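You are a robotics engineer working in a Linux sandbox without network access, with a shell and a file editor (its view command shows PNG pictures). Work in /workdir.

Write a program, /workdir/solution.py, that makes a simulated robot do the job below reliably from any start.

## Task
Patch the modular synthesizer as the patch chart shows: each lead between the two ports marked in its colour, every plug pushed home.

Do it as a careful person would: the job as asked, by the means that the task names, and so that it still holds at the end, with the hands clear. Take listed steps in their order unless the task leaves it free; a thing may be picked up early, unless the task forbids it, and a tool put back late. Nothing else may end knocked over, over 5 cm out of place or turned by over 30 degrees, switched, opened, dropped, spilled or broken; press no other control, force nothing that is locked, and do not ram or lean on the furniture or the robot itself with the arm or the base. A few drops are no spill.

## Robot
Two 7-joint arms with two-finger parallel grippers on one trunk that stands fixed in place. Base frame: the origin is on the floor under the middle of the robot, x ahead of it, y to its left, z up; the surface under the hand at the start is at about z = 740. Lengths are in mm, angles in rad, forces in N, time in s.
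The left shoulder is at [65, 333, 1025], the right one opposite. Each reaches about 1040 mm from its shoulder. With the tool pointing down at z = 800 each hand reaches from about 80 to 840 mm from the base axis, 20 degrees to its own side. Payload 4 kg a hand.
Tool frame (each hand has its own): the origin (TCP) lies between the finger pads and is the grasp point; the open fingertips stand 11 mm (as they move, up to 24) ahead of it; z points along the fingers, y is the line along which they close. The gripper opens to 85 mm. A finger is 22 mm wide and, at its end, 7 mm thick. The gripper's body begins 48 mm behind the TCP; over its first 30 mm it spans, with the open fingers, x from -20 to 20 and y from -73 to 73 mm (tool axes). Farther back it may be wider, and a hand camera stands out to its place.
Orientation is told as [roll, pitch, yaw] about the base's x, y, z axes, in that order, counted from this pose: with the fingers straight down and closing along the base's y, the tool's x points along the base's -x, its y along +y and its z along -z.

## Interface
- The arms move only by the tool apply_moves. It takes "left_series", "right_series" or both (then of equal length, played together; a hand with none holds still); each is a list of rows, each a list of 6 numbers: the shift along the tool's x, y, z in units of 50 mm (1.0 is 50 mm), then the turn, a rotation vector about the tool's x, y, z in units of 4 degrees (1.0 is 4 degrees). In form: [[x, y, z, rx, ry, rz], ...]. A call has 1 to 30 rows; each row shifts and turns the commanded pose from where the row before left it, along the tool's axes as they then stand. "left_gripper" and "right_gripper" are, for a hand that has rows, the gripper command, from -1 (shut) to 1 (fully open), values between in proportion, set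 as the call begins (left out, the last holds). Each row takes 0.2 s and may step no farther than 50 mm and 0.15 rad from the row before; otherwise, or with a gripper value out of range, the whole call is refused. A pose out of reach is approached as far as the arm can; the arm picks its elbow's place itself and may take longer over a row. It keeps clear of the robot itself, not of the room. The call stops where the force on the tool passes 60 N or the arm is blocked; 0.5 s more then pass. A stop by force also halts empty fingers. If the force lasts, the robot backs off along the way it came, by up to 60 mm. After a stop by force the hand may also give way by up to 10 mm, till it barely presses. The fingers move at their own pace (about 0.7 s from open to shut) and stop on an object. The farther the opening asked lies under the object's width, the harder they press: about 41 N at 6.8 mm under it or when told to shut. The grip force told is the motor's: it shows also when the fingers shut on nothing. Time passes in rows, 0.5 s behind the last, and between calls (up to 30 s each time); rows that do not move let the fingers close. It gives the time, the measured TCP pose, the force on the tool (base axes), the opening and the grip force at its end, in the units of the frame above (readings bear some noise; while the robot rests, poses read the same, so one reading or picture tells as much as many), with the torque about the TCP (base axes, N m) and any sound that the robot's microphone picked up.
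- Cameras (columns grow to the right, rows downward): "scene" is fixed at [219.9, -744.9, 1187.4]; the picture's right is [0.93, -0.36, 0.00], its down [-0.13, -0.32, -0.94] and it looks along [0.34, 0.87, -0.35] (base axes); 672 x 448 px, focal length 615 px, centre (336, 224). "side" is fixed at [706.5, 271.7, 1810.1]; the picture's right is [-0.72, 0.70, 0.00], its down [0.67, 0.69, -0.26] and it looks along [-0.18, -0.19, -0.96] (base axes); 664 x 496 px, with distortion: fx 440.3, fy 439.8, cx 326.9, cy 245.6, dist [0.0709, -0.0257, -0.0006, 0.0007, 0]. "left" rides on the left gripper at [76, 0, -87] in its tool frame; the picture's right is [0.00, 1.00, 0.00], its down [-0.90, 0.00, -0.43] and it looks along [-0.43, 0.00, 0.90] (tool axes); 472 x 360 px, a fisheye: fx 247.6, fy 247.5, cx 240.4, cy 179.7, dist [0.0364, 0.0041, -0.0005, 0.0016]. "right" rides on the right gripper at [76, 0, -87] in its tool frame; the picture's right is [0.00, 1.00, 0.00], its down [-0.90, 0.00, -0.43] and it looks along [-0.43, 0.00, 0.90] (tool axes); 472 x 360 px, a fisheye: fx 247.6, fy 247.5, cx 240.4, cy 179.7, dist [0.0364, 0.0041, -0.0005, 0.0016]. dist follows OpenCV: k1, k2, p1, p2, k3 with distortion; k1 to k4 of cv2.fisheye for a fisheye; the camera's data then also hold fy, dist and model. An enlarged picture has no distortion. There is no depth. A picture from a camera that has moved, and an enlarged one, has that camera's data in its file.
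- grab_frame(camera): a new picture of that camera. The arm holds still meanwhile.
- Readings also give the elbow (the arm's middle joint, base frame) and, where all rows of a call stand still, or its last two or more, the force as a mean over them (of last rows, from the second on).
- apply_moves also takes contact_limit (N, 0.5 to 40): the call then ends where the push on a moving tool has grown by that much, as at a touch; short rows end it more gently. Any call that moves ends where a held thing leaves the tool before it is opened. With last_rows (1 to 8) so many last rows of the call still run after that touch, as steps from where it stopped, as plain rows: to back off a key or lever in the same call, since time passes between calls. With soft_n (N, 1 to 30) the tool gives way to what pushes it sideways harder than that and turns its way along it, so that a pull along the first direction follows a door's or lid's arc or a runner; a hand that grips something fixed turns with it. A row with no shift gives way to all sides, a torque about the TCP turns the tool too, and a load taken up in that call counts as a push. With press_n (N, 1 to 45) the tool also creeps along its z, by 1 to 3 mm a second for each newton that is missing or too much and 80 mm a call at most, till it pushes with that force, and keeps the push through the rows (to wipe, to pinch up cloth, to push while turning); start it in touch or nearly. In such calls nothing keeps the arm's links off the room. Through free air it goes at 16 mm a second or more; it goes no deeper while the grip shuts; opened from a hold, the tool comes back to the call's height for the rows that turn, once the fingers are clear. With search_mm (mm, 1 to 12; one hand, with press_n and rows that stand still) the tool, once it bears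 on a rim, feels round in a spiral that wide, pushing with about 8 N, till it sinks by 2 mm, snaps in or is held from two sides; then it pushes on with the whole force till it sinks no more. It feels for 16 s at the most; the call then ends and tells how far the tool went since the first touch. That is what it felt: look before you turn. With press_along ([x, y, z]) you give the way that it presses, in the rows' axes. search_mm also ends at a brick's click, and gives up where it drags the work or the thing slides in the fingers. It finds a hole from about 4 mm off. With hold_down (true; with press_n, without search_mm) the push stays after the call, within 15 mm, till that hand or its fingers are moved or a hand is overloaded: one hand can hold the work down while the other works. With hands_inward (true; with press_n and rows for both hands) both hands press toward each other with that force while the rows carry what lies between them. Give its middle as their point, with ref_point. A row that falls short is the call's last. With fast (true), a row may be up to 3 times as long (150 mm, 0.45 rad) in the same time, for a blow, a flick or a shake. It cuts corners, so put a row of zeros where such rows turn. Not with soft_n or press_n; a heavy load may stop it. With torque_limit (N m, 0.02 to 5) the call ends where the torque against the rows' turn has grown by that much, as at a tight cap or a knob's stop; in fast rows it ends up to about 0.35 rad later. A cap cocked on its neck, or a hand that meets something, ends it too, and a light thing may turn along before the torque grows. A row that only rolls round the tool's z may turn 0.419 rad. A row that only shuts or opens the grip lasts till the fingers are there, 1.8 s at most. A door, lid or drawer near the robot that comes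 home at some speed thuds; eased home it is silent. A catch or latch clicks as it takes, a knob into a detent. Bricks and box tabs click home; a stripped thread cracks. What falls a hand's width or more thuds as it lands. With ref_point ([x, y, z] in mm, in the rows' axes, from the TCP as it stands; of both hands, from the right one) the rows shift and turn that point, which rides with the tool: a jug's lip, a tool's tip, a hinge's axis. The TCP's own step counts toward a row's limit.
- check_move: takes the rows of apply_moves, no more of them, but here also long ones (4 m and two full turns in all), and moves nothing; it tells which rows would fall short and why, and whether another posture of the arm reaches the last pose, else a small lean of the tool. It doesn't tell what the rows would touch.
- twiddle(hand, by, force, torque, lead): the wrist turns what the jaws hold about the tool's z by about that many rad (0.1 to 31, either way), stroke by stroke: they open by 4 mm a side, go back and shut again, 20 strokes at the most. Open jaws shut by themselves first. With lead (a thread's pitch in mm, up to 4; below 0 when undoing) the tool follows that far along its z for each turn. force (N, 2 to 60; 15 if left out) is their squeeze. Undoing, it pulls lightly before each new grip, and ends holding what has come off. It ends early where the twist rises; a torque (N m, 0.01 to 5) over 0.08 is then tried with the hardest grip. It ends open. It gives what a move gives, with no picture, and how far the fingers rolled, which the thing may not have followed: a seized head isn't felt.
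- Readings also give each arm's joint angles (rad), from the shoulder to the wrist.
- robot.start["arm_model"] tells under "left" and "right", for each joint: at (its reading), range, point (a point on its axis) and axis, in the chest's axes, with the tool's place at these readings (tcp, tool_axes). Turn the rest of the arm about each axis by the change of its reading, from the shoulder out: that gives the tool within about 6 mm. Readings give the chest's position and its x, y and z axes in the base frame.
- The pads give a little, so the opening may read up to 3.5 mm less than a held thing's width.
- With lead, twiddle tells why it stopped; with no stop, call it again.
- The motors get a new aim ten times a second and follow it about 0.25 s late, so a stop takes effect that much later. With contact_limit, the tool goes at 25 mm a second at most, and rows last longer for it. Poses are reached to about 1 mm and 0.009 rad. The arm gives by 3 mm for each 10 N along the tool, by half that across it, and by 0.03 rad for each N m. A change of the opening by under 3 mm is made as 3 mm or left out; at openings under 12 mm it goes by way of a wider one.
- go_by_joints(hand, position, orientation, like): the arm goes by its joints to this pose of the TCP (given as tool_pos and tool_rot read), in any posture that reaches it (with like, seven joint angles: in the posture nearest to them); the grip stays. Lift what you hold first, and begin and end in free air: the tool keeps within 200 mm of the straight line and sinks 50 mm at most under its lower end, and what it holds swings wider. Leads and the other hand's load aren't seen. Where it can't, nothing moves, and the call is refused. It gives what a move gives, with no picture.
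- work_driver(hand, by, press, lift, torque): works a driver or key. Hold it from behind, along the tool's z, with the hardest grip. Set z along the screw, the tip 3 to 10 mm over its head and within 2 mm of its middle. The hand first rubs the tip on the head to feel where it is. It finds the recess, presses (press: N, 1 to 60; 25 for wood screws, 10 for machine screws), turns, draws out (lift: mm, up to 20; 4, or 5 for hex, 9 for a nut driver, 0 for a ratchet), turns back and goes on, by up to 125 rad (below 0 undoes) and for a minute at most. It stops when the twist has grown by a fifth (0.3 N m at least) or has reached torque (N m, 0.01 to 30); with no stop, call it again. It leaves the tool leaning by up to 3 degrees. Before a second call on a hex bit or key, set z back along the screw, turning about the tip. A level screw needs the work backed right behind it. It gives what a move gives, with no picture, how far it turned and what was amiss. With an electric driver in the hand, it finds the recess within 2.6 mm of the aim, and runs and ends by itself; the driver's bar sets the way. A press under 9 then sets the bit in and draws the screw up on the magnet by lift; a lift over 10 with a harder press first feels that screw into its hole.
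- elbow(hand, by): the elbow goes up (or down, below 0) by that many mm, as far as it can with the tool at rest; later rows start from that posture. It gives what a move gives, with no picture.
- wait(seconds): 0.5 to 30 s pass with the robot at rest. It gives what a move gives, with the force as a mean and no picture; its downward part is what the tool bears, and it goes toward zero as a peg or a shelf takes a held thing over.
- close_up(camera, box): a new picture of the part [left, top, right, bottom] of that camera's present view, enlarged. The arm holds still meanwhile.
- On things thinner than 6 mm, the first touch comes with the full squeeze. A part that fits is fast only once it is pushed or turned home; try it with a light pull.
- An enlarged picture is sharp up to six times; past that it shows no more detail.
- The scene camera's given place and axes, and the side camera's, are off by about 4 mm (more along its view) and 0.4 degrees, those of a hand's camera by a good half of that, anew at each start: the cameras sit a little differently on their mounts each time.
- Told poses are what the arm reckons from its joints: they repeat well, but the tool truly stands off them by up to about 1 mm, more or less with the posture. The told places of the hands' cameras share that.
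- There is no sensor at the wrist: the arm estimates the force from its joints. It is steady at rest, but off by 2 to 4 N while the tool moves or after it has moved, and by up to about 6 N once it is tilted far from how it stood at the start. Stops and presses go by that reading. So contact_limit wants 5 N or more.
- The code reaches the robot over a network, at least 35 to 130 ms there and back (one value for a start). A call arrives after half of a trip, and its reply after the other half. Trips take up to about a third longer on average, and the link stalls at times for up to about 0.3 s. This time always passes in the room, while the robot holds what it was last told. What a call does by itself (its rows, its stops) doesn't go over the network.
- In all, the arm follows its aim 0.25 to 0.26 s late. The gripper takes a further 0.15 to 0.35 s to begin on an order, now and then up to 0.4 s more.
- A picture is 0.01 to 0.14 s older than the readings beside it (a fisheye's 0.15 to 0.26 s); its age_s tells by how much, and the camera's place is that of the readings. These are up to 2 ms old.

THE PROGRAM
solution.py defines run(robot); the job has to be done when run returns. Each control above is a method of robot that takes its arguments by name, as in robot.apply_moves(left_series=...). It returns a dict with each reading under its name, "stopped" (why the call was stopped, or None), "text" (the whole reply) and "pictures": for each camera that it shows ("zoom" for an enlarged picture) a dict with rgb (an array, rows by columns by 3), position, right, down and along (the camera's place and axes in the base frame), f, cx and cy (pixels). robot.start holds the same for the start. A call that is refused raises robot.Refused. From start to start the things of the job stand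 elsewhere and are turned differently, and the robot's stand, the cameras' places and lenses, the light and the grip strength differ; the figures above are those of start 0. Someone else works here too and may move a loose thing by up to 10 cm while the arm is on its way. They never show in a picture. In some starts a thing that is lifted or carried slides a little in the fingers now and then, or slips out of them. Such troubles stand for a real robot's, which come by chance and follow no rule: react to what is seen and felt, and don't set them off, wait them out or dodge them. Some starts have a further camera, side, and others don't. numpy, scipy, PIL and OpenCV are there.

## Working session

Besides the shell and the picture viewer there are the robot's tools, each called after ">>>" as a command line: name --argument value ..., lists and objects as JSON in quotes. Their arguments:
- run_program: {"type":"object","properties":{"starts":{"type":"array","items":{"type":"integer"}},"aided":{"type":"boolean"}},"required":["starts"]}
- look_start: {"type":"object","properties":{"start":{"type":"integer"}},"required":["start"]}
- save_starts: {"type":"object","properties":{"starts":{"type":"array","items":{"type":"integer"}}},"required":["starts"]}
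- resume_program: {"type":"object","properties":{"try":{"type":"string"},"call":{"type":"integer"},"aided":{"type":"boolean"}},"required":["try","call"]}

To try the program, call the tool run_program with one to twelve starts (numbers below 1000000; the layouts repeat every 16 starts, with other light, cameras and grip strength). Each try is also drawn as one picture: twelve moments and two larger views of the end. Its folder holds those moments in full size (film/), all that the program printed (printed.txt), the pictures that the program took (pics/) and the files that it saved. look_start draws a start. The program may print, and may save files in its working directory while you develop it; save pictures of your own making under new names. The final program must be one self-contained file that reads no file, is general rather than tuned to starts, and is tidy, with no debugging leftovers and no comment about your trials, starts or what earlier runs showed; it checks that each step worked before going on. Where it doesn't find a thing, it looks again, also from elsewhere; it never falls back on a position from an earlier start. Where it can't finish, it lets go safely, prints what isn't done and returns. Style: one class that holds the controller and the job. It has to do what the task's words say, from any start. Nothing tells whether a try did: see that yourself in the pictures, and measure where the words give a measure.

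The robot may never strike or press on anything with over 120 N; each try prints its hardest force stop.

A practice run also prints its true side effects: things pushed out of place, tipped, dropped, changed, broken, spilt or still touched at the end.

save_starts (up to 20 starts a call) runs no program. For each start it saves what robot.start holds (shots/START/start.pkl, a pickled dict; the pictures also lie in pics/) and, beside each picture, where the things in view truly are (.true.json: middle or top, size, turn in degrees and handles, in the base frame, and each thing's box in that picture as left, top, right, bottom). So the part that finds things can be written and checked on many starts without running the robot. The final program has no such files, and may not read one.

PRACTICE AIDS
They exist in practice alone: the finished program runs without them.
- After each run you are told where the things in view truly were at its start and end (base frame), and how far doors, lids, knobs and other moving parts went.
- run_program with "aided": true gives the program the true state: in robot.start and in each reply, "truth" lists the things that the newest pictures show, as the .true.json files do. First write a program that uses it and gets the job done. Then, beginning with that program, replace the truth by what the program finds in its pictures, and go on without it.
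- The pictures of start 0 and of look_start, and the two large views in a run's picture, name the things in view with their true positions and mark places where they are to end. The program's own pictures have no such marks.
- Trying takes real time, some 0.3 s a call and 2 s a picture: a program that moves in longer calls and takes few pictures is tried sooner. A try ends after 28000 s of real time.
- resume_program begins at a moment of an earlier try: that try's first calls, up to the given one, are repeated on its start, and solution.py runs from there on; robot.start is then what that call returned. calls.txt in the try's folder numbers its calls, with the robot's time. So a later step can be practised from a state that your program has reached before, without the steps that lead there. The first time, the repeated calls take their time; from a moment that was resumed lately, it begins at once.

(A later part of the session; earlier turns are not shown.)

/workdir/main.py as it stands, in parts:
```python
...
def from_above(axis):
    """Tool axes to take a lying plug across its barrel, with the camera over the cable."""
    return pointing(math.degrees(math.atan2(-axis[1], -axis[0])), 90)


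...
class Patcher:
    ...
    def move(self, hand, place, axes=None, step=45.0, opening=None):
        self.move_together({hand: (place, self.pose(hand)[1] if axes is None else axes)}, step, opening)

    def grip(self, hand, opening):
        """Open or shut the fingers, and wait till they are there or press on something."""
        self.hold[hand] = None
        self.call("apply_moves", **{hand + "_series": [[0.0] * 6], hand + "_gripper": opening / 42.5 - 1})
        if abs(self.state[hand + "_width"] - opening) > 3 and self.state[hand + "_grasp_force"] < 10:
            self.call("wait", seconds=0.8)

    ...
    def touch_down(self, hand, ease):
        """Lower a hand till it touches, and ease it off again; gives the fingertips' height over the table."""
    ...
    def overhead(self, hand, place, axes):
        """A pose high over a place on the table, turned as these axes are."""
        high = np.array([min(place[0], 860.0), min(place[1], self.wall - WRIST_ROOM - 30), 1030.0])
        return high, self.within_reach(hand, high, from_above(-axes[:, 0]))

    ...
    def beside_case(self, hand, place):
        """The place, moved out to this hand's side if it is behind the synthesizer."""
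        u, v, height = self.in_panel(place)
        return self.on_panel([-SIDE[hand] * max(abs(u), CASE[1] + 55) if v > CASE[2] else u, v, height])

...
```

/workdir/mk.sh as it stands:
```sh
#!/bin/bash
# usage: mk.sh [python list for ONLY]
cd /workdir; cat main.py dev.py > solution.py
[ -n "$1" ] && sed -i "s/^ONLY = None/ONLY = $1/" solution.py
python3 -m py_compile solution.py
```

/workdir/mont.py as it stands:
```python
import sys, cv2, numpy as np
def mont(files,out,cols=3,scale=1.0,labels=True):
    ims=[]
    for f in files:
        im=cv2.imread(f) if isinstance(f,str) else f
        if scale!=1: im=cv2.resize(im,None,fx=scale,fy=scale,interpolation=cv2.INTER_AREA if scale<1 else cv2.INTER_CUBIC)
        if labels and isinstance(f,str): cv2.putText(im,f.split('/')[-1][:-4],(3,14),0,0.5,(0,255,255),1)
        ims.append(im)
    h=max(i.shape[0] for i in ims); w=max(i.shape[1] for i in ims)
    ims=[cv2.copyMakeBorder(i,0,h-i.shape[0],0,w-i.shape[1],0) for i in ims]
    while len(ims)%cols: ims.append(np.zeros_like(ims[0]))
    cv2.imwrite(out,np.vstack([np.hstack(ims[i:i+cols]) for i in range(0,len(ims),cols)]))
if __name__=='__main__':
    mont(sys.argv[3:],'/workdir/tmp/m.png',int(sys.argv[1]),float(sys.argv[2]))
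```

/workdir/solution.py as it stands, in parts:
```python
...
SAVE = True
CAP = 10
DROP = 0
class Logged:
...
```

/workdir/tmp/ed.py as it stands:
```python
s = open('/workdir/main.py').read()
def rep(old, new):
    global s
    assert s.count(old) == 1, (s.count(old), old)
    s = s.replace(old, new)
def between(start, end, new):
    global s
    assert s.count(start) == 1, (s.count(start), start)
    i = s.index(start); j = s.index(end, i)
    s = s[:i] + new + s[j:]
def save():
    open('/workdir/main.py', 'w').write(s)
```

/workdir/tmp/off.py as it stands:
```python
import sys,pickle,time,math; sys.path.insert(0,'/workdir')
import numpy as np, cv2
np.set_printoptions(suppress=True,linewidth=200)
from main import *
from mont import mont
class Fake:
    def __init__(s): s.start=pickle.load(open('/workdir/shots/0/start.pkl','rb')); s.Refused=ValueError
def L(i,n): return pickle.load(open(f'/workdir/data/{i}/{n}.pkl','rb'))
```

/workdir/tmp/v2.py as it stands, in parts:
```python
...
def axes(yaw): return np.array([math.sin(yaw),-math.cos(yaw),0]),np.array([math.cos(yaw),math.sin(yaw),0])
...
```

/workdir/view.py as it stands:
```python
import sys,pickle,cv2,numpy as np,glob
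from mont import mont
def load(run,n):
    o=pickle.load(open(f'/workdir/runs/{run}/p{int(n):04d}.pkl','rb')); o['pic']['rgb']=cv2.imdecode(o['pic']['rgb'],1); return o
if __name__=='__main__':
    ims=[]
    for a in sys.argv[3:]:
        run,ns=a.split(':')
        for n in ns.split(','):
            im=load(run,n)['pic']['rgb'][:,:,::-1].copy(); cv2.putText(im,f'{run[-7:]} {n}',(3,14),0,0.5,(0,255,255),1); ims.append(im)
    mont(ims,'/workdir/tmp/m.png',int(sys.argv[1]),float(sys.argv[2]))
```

```bash
cd /workdir; awk '/^18 /,/^62 /' runs/048_start7004/log.txt | cut -c1-125 | grep -v "|r n0\|'right'\|lying black 290"; python3 view.py 3 0.8 048_start7004:$(cd runs/048_start7004; ls p00[2-5]*.pkl | sed 's/p0*//; s/.pkl//' | head -6 | paste -sd,)
```

```text
18 close_up {'camera': 'left', 'box': [103, 133, 217, 232]}
19 t1323 go_by |l n0 [ 860.1  421.6 1029.3] w42.9 F[-2.  0.  0.] q[ 0.   0.9  0.5  0.6  2.7 -1.2 -0. ] el[ 403.  332. 1269.] 
20 close_up {'camera': 'left', 'box': [189, 0, 420, 183]}
## lying black 100 0.77 [1014.5  452.2  745.2] no truth; 0.70 [984.9 517.6 745.2] no truth;
## grasp c45.0 behind 160.0 [863.8 466.4] lean[-23.  -0.]
21 t1326 go_by |l n0 [ 855.6  422.4 1029.9] w43.3 F[2. 1. 1.] q[ 0.   1.   0.5  0.5  2.7 -1.2 -0.4] el[ 408.  336. 1262.] 
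22 t1328 apply |l n7 [822.8 435.9 855.8] w18.1 F[ 2. -0.  2.] q[ 0.2  1.1  0.7  0.9  2.6 -1.  -0.3] el[ 432.  264. 1211.] 
23 t1329 apply |l n5 [855.8 460.3 814.7] w18.1 F[ 1. -0.  2.] q[ 0.1  1.2  0.7  0.6  2.6 -1.  -0.4] el[ 459.  295. 1155.] 
24 t1332 apply |l n9 [856.  460.5 778.4] w18.1 F[1. 2. 1.] q[ 0.1  1.3  0.7  0.7  2.6 -0.9 -0.4] el[ 464.  293. 1136.] 
25 t1334 apply |l n17 [856.8 460.4 769.8] w18.1 F[ 0. -0.  2.] q[ 0.1  1.3  0.7  0.7  2.6 -0.9 -0.4] el[ 466.  293. 1131.] st
26 t1336 apply |l n11 [857.2 460.8 768.5] w18.1 F[-1.  1.  1.] q[ 0.1  1.3  0.7  0.7  2.6 -0.9 -0.4] el[ 465.  291. 1131.] st
27 t1338 apply |l n10 [856.5 460.6 766.7] w18.1 F[ 0. -0.  2.] q[ 0.1  1.3  0.7  0.7  2.6 -0.9 -0.4] el[ 465.  290. 1131.] st
28 t1339 apply |l n9 [856.6 460.5 766.7] w18.1 F[-0.  1.  3.] q[ 0.1  1.3  0.7  0.7  2.6 -0.9 -0.4] el[ 465.  290. 1131.] sto
29 t1340 apply |l n2 [856.6 461.1 766.8] w18.1 F[1. 0. 0.] q[ 0.1  1.3  0.7  0.6  2.6 -1.  -0.4] el[ 467.  295. 1127.] 
## touch -0.5
30 t1341 apply |l n1 [856.6 461.  766.9] w9.6 F[ 1.  0. -0.] q[ 0.1  1.3  0.7  0.6  2.6 -1.  -0.4] el[ 467.  295. 1127.] 
31 t1344 apply |l n8 [855.5 460.4 824.4] w9.6 F[ 1. -0. -2.] q[ 0.1  1.2  0.8  0.6  2.6 -1.  -0.4] el[ 457.  292. 1158.] 
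32 t1344 apply |l n2 [855.4 460.4 824.1] w9.6 F[ 1. -1. -2.] q[ 0.1  1.2  0.8  0.6  2.6 -1.  -0.4] el[ 458.  292. 1158.] 
33 t1351 apply |l n30 [511.3 389.2 823.6] w10.0 F[ 3. -0.  2.] q[ 0.5  0.6  0.6  2.2  2.6 -0.1 -0.1] el[ 271.  223. 1373.] 
34 t1353 apply |l n6 [473.1 381.4 823.2] w10.0 F[1. 1. 1.] q[ 0.5  0.5  0.6  2.3  2.6 -0.1 -0.1] el[ 251.  225. 1385.] 
35 t1356 apply |l n12 [472.9 381.5 776.1] w9.6 F[1. 2. 2.] q[ 0.3  0.6  0.3  2.3  2.5  0.1 -0.1] el[ 302.  253. 1361.] 
36 t1358 apply |l n17 [473.8 381.7 766.9] w9.6 F[-1.  2.  3.] q[ 0.3  0.7  0.3  2.3  2.6  0.2 -0.1] el[ 312.  259. 1354.] sto
37 t1359 wait 
38 t1360 apply |l n11 [474.  381.6 766.9] w10.0 F[-1.  0.  1.] q[ 0.3  0.7  0.3  2.3  2.5  0.2 -0.1] el[ 312.  259. 1354.] st
39 t1362 wait 
40 t1363 apply |l n2 [473.9 381.7 768.8] w10.0 F[ 0. -1. -1.] q[ 0.3  0.7  0.3  2.3  2.5  0.2 -0.1] el[ 310.  258. 1356.] 
## touch -0.3
41 t1364 apply |l n1 [473.9 381.7 768.8] w20.7 F[ 0. -0. -1.] q[ 0.3  0.7  0.3  2.3  2.5  0.2 -0.1] el[ 310.  258. 1356.] 
42 t1365 apply |l n4 [472.1 382.3 824.1] w20.7 F[0. 1. 0.] q[ 0.5  0.5  0.6  2.3  2.5 -0.1 -0. ] el[ 250.  229. 1387.] 
43 t1368 apply |l n12 [ 472.4  382.8 1030.3] w20.7 F[ 1. -0.  0.] q[ 0.6  0.4  1.   1.6  2.8 -1.3 -0.2] el[ 197.  251. 1415.]
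44 t1372 go_by |l n0 [ 450.2  366.9 1070.1] w20.7 F[ 1.  1. -1.] q[ 0.6  0.3  1.2  1.6  2.7 -1.5 -1.1] el[ 179.  253. 1421.] 
45 t1374 go_by |l n0 [ 602.8  417.1 1019.5] w20.7 F[1. 2. 0.] q[ 0.2  0.7  0.7  1.1  2.7 -1.5 -1.1] el[ 316.  288. 1356.] 
46 grab_frame {'camera': 'left'}
## wall 545.5481973317501 413.00000000000006 card [890.2  79.8 883.1]
47 close_up {'camera': 'left', 'box': [199, 89, 320, 198]}
## lying black 60 0.84 [574.1 462.4 745.2] no truth; 0.75 [564.5 497.6 745.2] no truth;
48 t1376 go_by |l n0 [ 574.1  420.3 1030.2] w20.7 F[2. 0. 0.] q[ 0.2  0.6  0.7  1.2  2.8 -1.5 -0.7] el[ 293.  284. 1373.] 
49 close_up {'camera': 'left', 'box': [124, 13, 361, 244]}
## lying black 100 0.77 [572.8 463.6 745.2] no truth; 0.58 [561.  493.9 745.2] no truth;
## grasp c0.8 behind 0.0 [572.8 463.6] lean[0. 2.]
50 t1378 apply |l n6 [575.8 461.9 866.3] w18.1 F[0. 1. 3.] q[ 0.1  0.8  0.7  1.4  2.6 -1.1 -0.5] el[ 358.  296. 1320.] 
51 close_up {'camera': 'left', 'box': [138, 52, 332, 238]}
## lying black 20 0.85 [572.8 463.2 745.2] no truth;
## grasp c6.9 behind 0.0 [572.8 463.2] lean[0. 2.]
52 t1380 apply |l n4 [574.4 463.4 816.7] w18.1 F[0. 0. 2.] q[ 0.1  0.9  0.7  1.5  2.6 -1.  -0.5] el[ 378.  295. 1298.] 
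53 t1383 apply |l n10 [574.7 462.3 775.8] w18.1 F[ 1. -2.  3.] q[ 0.1  0.9  0.6  1.5  2.6 -0.9 -0.5] el[ 394.  300. 1279.] 
54 t1386 apply |l n17 [575.  462.7 764.8] w18.1 F[ 0. -0.  2.] q[ 0.1  0.9  0.6  1.5  2.6 -0.9 -0.5] el[ 399.  301. 1273.] st
55 t1387 apply |l n9 [575.2 462.4 764.8] w17.8 F[-1.  0.  1.] q[ 0.1  0.9  0.6  1.5  2.6 -0.9 -0.5] el[ 399.  301. 1273.] sto
56 t1388 apply |l n2 [574.2 462.4 765.9] w18.1 F[ 2.  1. -1.] q[ 0.1  0.9  0.6  1.5  2.6 -0.9 -0.5] el[ 398.  300. 1274.] 
## touch -0.6
57 t1389 apply |l n1 [574.2 462.4 765.9] w8.9 F[ 2.  1. -1.] q[ 0.1  0.9  0.6  1.5  2.6 -0.9 -0.5] el[ 398.  300. 1274.] 
58 t1392 apply |l n8 [574.3 463.7 827.1] w8.9 F[-1.  1. -1.] q[ 0.1  0.8  0.7  1.5  2.6 -1.  -0.5] el[ 374.  297. 1303.] 
59 t1395 apply |l n16 [ 572.1  420.3 1164.4] w8.9 F[0. 1. 1.] q[ 0.1  0.6  0.8  0.8  2.7 -1.9 -0.8] el[ 296.  307. 1373.] MAR
60 t1398 go_by |l n0 [ 420.1  365.7 1164.7] w8.9 F[ 2. -0.  2.] q[ 1.   0.3  1.4  1.4  2.9 -1.7 -0.8] el[ 133.  243. 1430.] 
61 t1402 go_by |l n0 [ 399.5   84.9 1165.2] w8.9 F[-1.  2. -0.] q[ 1.3  0.3  1.   1.2  2.8 -1.8 -1.9] el[ 109.  191. 1419.] 
```

View /workdir/tmp/m.png

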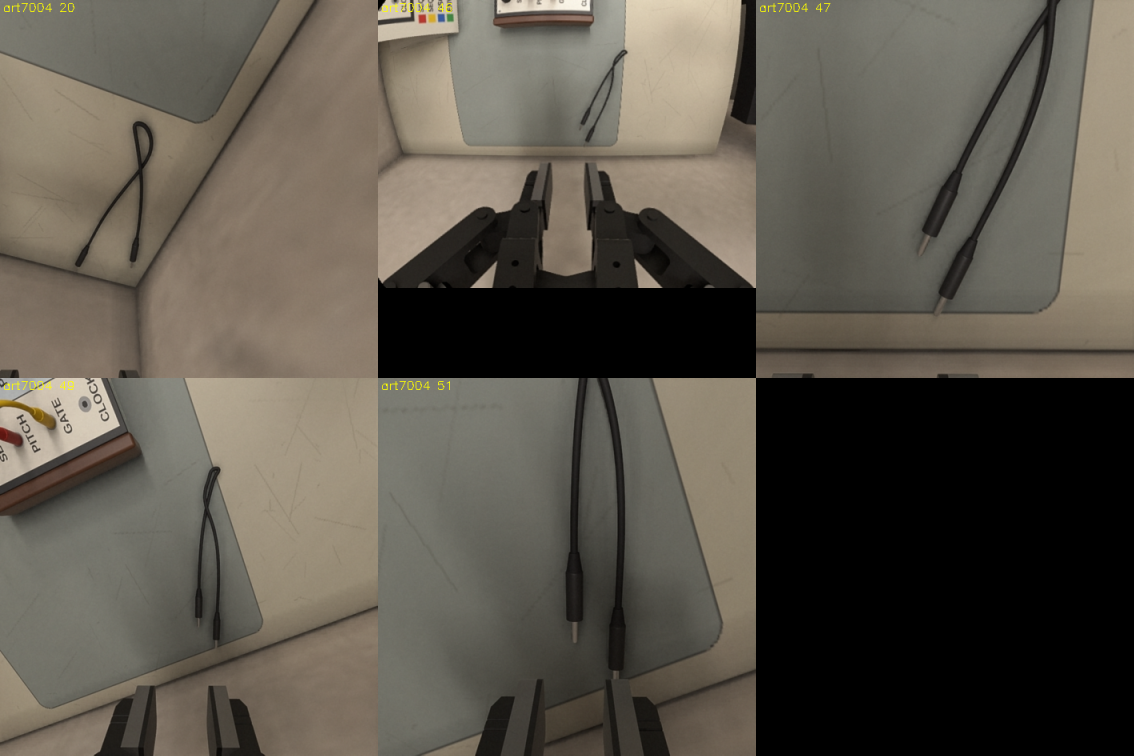

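```bash
cd /workdir; cat > tmp/edit22.py <<'E'
exec(open('/workdir/tmp/ed.py').read())
between('''        for stop in (self.beside_case(hand, place), free):''','''        self.touch_down(hand, 2.0)
        self.grip(hand, 21)

    def lift''','''        upright = from_above(-axes[:, 0])
        self.move(hand, self.beside_case(hand, place), axes, step=15)
        self.move(hand, free, upright, step=15)
        self.way_out[hand] = [self.overhead(hand, free, upright)]
''')
save()
E
python3 tmp/edit22.py; grep -B9 -A7 "TROUBLE" runs/046_start7007/log.txt | cut -c1-150; echo; grep -B12 -A3 "TROUBLE" runs/046_start7012/log.txt | cut -c1-150
```

```text
136 t272 go_by |l n0 [403.4  43.8 905.6] w40.8 F[ 1.  1. -2.] q[ 0.3  0.6  0.3  2.2  1.7 -1.1 -0.4] el[ 288.  266. 1372.] 
137 close_up {'camera': 'left', 'box': [183, 138, 289, 237]}
138 t274 apply |l n6 [404.2  10.7 882.6] w40.8 F[ 1.  2. -1.] q[ 0.4  0.7  0.2  2.2  1.5 -1.1 -0.3] el[ 305.  245. 1356.] 
139 t276 apply |l n1 [404.2  10.7 882.6] w8.8 F[ 1.  2. -1.] q[ 0.4  0.7  0.2  2.2  1.5 -1.1 -0.3] el[ 305.  245. 1356.] 
140 t277 go_by |l n0 [400.3  55.  905.3] w8.8 F[ 0.  0. -1.] q[ 0.3  0.6  0.3  2.2  1.7 -1.1 -0.4] el[ 282.  272. 1378.] 
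## STEP yellow {'left': 'upright', 'right': 'across'}
141 t279 apply |l n8 [ 399.7   58.3 1005.2] w8.8 F[ 2.  1. -2.] q[ 0.3  0.3  0.3  2.1  1.9 -1.2 -0.8] el[ 192.  294. 1423.] |r n8 [ 399.9 -124.8 1015.
142 t281 apply |l n9 [ 399.9   59.1 1034.3] w8.8 F[ 1.  2. -1.] q[ 0.3  0.3  0.3  2.1  2.  -1.2 -0.9] el[ 172.  300. 1429.] |r n9 [400.3 -84.2 958.8] 
143 t282 wait 
## TROUBLE the lead slipped out of the right hand
## STEP yellow {'left': 'upright', 'right': None}
144 t285 go_by |r n0 [ 425.6 -174.5 1015. ] w0.0 F[3. 4. 4.] q[ 1.   0.3  1.4  2.4  1.8 -1.3 -0.8] el[ 139. -237. 1428.] MARGIN j4 0.14 
145 t288 go_by |r n0 [ 450.  -264.9 1070.2] w0.0 F[1. 2. 1.] q[ 1.   0.3  1.3  1.6  2.7 -1.4 -1.4] el[ 144. -224. 1423.] 
146 t291 go_by |l n0 [ 399.8   58.9 1044.7] w8.8 F[ 1.  2. -2.] q[ 0.8  0.3  0.9  2.1  1.9 -1.4 -0.9] el[ 166.  236. 1421.] 
147 t292 go_by |l n0 [ 399.7   57.7 1075.8] w8.8 F[ 2.  1. -2.] q[ 0.9  0.3  1.1  2.   1.9 -1.5 -0.9] el[ 145.  230. 1425.] 
148 t295 go_by |r n0 [ 400.4 -145.3  935.1] w0.0 F[4. 0. 5.] q[ 0.1  0.5  0.3  2.2  2.  -1.3 -0.5] el[ 266. -323. 1392.] 
149 t297 apply |r n4 [ 354.1 -103.4  869.7] w40.0 F[2. 1. 6.] q[ 0.1  0.6  0.3  2.4  1.7 -1.1 -0.1] el[ 313. -308. 1360.] 
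--
288 t567 apply |r n11 [ 682.7 -157.3  772.8] w19.6 F[ 2. -0.  4.] q[ 0.5  1.1  0.5  1.   2.6 -1.2  1.5] el[ 397. -162. 1213.] 
289 t569 apply |r n17 [ 683.2 -156.9  764.4] w17.9 F[ 0. -1.  3.] q[ 0.5  1.1  0.5  1.   2.6 -1.1  1.5] el[ 399. -161. 1208.] stopped in row 10 (right
290 t571 apply |r n11 [ 683.  -157.   764.5] w17.6 F[-0. -0.  4.] q[ 0.5  1.1  0.5  1.   2.6 -1.1  1.5] el[ 399. -161. 1208.] stopped in row 5 (right 
291 t572 apply |r n2 [ 683.  -156.7  766.5] w17.9 F[-0. -0.  2.] q[ 0.5  1.1  0.5  1.   2.6 -1.1  1.5] el[ 398. -161. 1210.] 
## touch -0.3
292 t573 apply |r n1 [ 683.  -156.7  766.5] w8.8 F[-0. -0.  2.] q[ 0.5  1.1  0.5  1.   2.6 -1.1  1.5] el[ 398. -161. 1210.] 
293 t575 apply |r n8 [ 683.  -156.9  827.1] w8.8 F[0. 0. 0.] q[ 0.5  1.   0.6  1.   2.6 -1.3  1.4] el[ 385. -167. 1237.] 
294 t577 apply |r n16 [ 683.8 -155.3  983.3] w0.0 F[1. 2. 2.] q[ 0.5  0.8  0.6  0.9  2.7 -1.4  1.4] el[ 333. -184. 1310.] heard: thud / stopped in row
295 t579 wait 
## TROUBLE the lead slipped out of the right hand
## STEP purple {'left': None, 'right': None}
296 t588 go_by |r n0 [ 450.4 -264.4 1069.9] w0.0 F[1. 0. 3.] q[ 1.   0.3  1.3  1.6  2.7 -1.5 -1.4] el[ 145. -222. 1423.] 
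297 t590 go_by |l n0 [ 568.5  368.  1019.6] w19.6 F[0. 0. 2.] q[ 0.4  0.6  0.8  1.3  2.7 -1.4 -1.2] el[ 279.  255. 1376.] 
298 grab_frame {'camera': 'left'}
## wall 497.0229888000449 406.0 card [862.8  46.6 882.9]
299 t592 go_by |l n0 [ 449.8  317.  1070. ] w19.6 F[-0.  1.  0.] q[ 0.8  0.3  1.3  1.6  2.7 -1.5 -1.3] el[ 160.  237. 1423.] 
300 t594 go_by |r n0 [ 568.4 -174.  1019.7] w0.0 F[-0.  2.  2.] q[ 0.7  0.6  0.7  1.2  2.7 -1.5 -1.6] el[ 257. -180. 1365.] 

304 close_up {'camera': 'right', 'box': [123, 7, 340, 218]}
## lying purple 100 0.85 [ 625.5 -124.2  744.9] no truth; 0.76 [ 586.2 -117.4  744.9] no truth;
## grasp c0.6 behind 0.0 [ 625.5 -124.2] lean[0. 0.]
305 t559 apply |r n6 [ 625.1 -123.5  866.2] w19.5 F[-0.  0.  0.] q[ 0.6  0.9  0.6  1.2  2.7 -1.2  1.4] el[ 331. -145. 1288.] 
306 close_up {'camera': 'right', 'box': [146, 65, 319, 228]}
## lying purple 20 0.90 [ 625.4 -123.9  744.9] no truth;
## grasp c6.6 behind 0.0 [ 625.4 -123.9] lean[ 0. -0.]
307 t561 apply |r n4 [ 626.  -124.   816.8] w19.5 F[0. 1. 0.] q[ 0.6  0.9  0.6  1.2  2.6 -1.1  1.4] el[ 345. -137. 1267.] 
308 t564 apply |r n11 [ 625.6 -123.6  772.6] w19.5 F[0. 1. 0.] q[ 0.6  1.   0.5  1.2  2.6 -1.   1.4] el[ 357. -131. 1246.] 
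309 t565 apply |r n17 [ 627.1 -123.6  772.6] w16.8 F[-0.  0.  1.] q[ 0.6  1.   0.5  1.2  2.6 -1.   1.4] el[ 358. -131. 1246.] stopped in row 5 (right 
310 t566 apply |r n2 [ 625.4 -123.6  772.7] w16.8 F[1. 1. 1.] q[ 0.6  1.   0.5  1.2  2.6 -1.   1.4] el[ 357. -131. 1247.] 
## touch 8.2
## TROUBLE the fingers came down on something beside the purple lead
## STEP purple {'left': None, 'right': None}
311 t568 apply |r n4 [ 626.1 -123.7  826.1] w16.8 F[ 1.  0. -1.] q[ 0.6  0.9  0.6  1.2  2.6 -1.1  1.4] el[ 343. -137. 1269.] 
312 t570 apply |r n12 [ 624.8 -125.1 1030.1] w16.8 F[ 0.  1. -0.] q[ 0.6  0.8  0.6  0.8  2.7 -1.6  1.3] el[ 315. -172. 1320.] 
```

```bash
cd /workdir; (cd tmp; timeout 500 python3 dry.py 0.003 0 6 2>&1 | tail -8); cp main.py tmp/main_049.py; ./mk.sh; sed -i 's/^DROP = 0/DROP = 0.018/; s/^CAP = 10/CAP = 35/' solution.py; grep -n "^DROP\|^CAP" solution.py
```

```text
('limit j4', 'swing<glide<line_up<plug_in') [(-3, 0)]
('limit j6', 'swing<glide<take_dangling') [(9, 6), (4, 0)]
('plugs', 'swing<glide<line_up<plug_in') [(13, 6), (13, 0)]
('plugs', 'swing<glide<park<fly_to_lead<pick_up') [(13, 6)]
('plugs', 'swing<glide<park<take_dangling') [(1, 0)]
('plugs', 'swing<glide<plug_in') [(13, 6), (13, 0)]
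('tether', 'swing<glide<take_dangling') [(308, 0), (306, 6)]
('wall', 'swing<glide<park<take_dangling') [(-8, 0)]
1444:CAP = 35
1445:DROP = 0.018
```

```bash
cd /workdir; cat tmp/dry.py | cut -c1-220
```

```text
from off import *
import random, main
lay=pickle.load(open('lay.pkl','rb'))
ch={'red':[(0,0),(1,0)],'yellow':[(0,1),(2,0)],'blue':[(1,1),(3,0)],'green':[(2,1),(4,1)],'orange':[(3,2),(4,0)],'purple':[(3,1),(5,1)],'black':[(4,2),(5,0)]}
BODY=np.array([[x,y,z] for lo,hi in GRIPPER for x in np.linspace(lo[0],hi[0],3) for y in np.linspace(lo[1],hi[1],3) for z in np.linspace(lo[2],hi[2],3)])
import os; BIAS=float(os.environ.get('BIAS',0))
class Rob:
    Refused=KeyError
    def __init__(s,p): s.start=Fake().start; s.st=dict(s.start); s.n=0; s.t=0; s.p=p; s.warn={}
    def put(s,h,q):
        t,a,pts,_=s.P.forward(h,q); s.st={**s.st,h+'_elbow':pts[3],h+'_joint angles':list(q),h+'_tool_pos':t,h+'_tool_rot':Rotation.from_matrix(a@TOOL_AT_ZERO).as_euler('xyz')}; s.pts=pts
    def pose(s,h): return np.array(s.st[h+'_tool_pos'],float),Rotation.from_euler('xyz',s.st[h+'_tool_rot']).as_matrix()@TOOL_AT_ZERO
    def w(s,kind,val):
        import inspect
        fn=[f.function for f in inspect.stack() if f.filename.endswith('main.py')]
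        k=(kind,'<'.join(f for f in fn if f not in('call','work','patch','next_step','move_together','attempt','<genexpr>')))
        if val>s.warn.get(k,(-1e9,))[0]: s.warn[k]=(round(float(val)),s.n)
    def check(s,h,pose,pts=None):
        P=s.P
        if P.panel is None: return
        o=s.pose(OTHER[h]); d=np.linalg.norm(pose[0]-o[0]); body=pose[0]+BODY@pose[1].T
        if all(P.hold.values()) and d>250: s.w('tether',d)
        if P.hold[h] and any(c==P.colour for c in P.seated.values()):
            j=[j for j,c in P.seated.items() if c==P.colour][0]; dd=np.linalg.norm(pose[0]-P.on_panel(JACKS[j]))
            if dd>260: s.w('tether1',dd)
        if d<500:
            g=gripper_gap((body-o[0])@o[1]).min()
            if g<25: s.w('hands',-g)
        if pts is not None and max(pts[3][1]+70,pts[5][1]+70,body[:,1].max())-P.wall>-10: s.w('wall',max(pts[3][1]+70,pts[5][1]+70,body[:,1].max())-P.wall)
        if pts is not None and P.seated:
            b=P.in_panel(body); m=(abs(b[:,0])<135)&(b[:,1]>-45)&(b[:,1]<130)
            if m.any() and b[m,2].min()<60: s.w('plugs',60-b[m,2].min())
        if pts is not None and body[:,2].min()<760: s.w('table',760-body[:,2].min())
    def fin(s,text=''):
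        s.n+=1
        for h in SIDE:
            if s.P.hold[h] and random.random()<s.p: s.st={**s.st,h+'_width':random.choice([0,0,4.])}
        return {**s.st,'stopped':None,'text':text}
    def go_by_joints(s,hand,position,orientation,like):
        q0=np.array(s.st[hand+'_joint angles']); q1=np.array(like); a=s.pose(hand); t1,a1,_,_=s.P.forward(hand,q1)
        if np.linalg.norm(t1-position)>5: s.w('unreach',np.linalg.norm(t1-position))
        r=np.array(s.start['arm_model'][hand]['range']); m=np.minimum(q1-r[:,0],r[:,1]-q1)
        if abs(q1[1])<0.25: s.w('j2',100*(0.25-abs(q1[1])))
        if abs(q1-q0).max()>2.2: s.w(f'big j{abs(q1-q0).argmax()+1}',10*abs(q1-q0).max())
        if m.min()<0.03: s.w(f'limit j{m.argmin()+1}',-100*m.min())
        for t in np.linspace(0,1,9):
            tool,ax,pts,_=s.P.forward(hand,q0+t*(q1-q0)); s.check(hand,(tool,ax),pts)
            dv=np.linalg.norm(tool-between(a,(t1,a1),t)[0])
            if dv>130: s.w('dev',dv)
        s.t+=1+abs(q1-q0).max()/0.37; s.put(hand,q1); return s.fin()
    def apply_moves(s,contact_limit=None,press_n=None,**k):
        for h in SIDE:
            if h+'_series' not in k: continue
            p,a=s.pose(h); way=[]
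            for r in k[h+'_series']:
                assert np.linalg.norm(r[:3])<=1 and (np.linalg.norm(r[3:])*4<8.5 or not np.any(r[:5]) and abs(r[5])*4<24)
                p=p+a@np.array(r[:3])*50; a=a@cv2.Rodrigues(np.radians(np.array(r[3:])*4.))[0]; way.append((p,a))
            if contact_limit: p[2]=max(p[2],764); p[1]=min(p[1],s.P.wall-19)
            if press_n: p[2]=815
            q0=np.array(s.st[h+'_joint angles']); s.put(h,s.P.posture(h,p,a,True)); q1=np.array(s.st[h+'_joint angles'])
            if h=='left' and (abs(q1-q0).max()>1.0 or abs(q1[5])<0.25): s.w('leftrows',abs(q1-q0).max()*10)
            if h+'_gripper' in k: w=(k[h+'_gripper']+1)*42.5; s.st[h+'_width']=w if w>1 else (getattr(s,'thick',8.8) if random.random()>s.p*15 else 0)
            s.t+=0.5+0.2*len(way)
        for h in SIDE:
            if h+'_series' in k: s.check(h,s.pose(h))
        if press_n and random.random()<s.p*20:
            h=[h for h in SIDE if h+'_series' in k][0]; s.st[h+'_tool_pos']=s.st[h+'_tool_pos']+[0,0,random.choice([6,14])]; return s.fin()
        return s.fin('snap')
    def wait(s,seconds): s.t+=seconds; return s.fin()
class Dry(Patcher):
    colour=None; bias={}
    def look(s,hand,pixels=None,margin=10): return {'hand':hand}
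    def calibrate(s,h): return True
    def spot_panel(s,p): return s.lay[0]
    def fit_jacks(s,p,r): return r
    def match_panel(s,p,r,reach): return r
    def ink(s,*a): return None
    def chart_diagrams(s,p): return [(None,None)]
    def chart_marks(s,v): return ch
    def colour_map(s,*a): return None
    def lying_plugs(s,pic,c,middle,reach,least=0):
        pl=[(0.9,*p[1:]) for p in s.lay[1][c]]
        return [p for p in pl if abs(p[1][:2]-middle[:2]).max()<reach][:2]
    def lay_down(s,hand,colour): super().lay_down(hand,colour); s.lay[1][colour]=[(0.9,*p) for p in s.sighted[colour]]
    def find_card(s,v): s.card=(s.panel[0]+[270,-40,92],1.22*np.column_stack([heading(-90),pointing(0,-60)[:,[2,0]]]))
    def find_wall(s,p): s.wall=s.panel[0][1]+395
    def choose_grasp(s,hand,colour,middle,close):
        G=[]
        for _,plug,axis in s.lying_plugs(None,colour,middle,20 if close else 100):
            for slack in (0,) if close else (0,45,75,105):
                place=plug-slack*axis; a,pose=s.grasp_pose(hand,place,axis,1.8 if slack else 4.5)
                G.append(Grasp(a>20+4*s.failures,a+s.shunned(place)+(12+max(0,slack-55)/2.5)*(slack>0)+s.bias.setdefault((colour,slack),random.random()*BIAS),(plug,axis),place,pose,slack))
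        if not G: raise RuntimeError('gone')
        s.g=min(G,key=lambda g:g[:2]); s.last=colour; return s.g
    def take(s,hand,hold,what,behind=0.0): s.robot.thick=2.8 if behind else 8.8; super().take(hand,hold,what,behind)
    def held_ahead(s,h,c): return 0.0
    def best_plugs(s,*a): return [(0.9,HANDOVER+np.random.randn(3)*8,unit(-UP+np.random.randn(3)*[1,1,0]*(0.05 if random.random()>s.robot.p*100 else 1.0)))] if random.random()>s.robot.p*20 else []
    def refine_plug(s,v,p,a,f): return 0.9,p,a
    def standing(s,p,j,c): return (0.9,0.0,1) if random.random()>s.robot.p*8 else random.choice([(0.9,4.0,1),(0.1,0,0)])
    def next_step(s,c,p): s.colour=c; super().next_step(c,p)
    def plan_order(s,c): return ['red','yellow','blue','purple','orange','green','black']
def go(a):
    i,p,seed=a
    random.seed(seed); np.random.seed(seed); R=Rob(p); P=Dry(R); R.P=P; P.lay=(lay[i][0],dict(lay[i][1])); P.extra=[]
    import io,contextlib; f=io.StringIO()
    with contextlib.redirect_stdout(f): P.work()
    return f'L{i} calls {R.n} t {R.t:.0f} seated {len(P.seated)} troubles {f.getvalue().count(chr(10))} hold {P.hold}'+('\n'+f.getvalue()[-700:] if len(P.seated)<14 else ''),R.warn
if __name__=='__main__':
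    from multiprocessing import Pool
    p=float(sys.argv[1]); W={}
    jobs=[(int(i),p,k) for k,i in enumerate(sys.argv[2:])]
    for (i,_,_),(t,w) in zip(jobs,Pool(4).map(go,jobs)):
        print(t)
        for k,v in w.items(): W.setdefault(k,[]).append((v[0],i))
    for k,v in sorted(W.items()): print(k,sorted(v)[::-1][:3])
```

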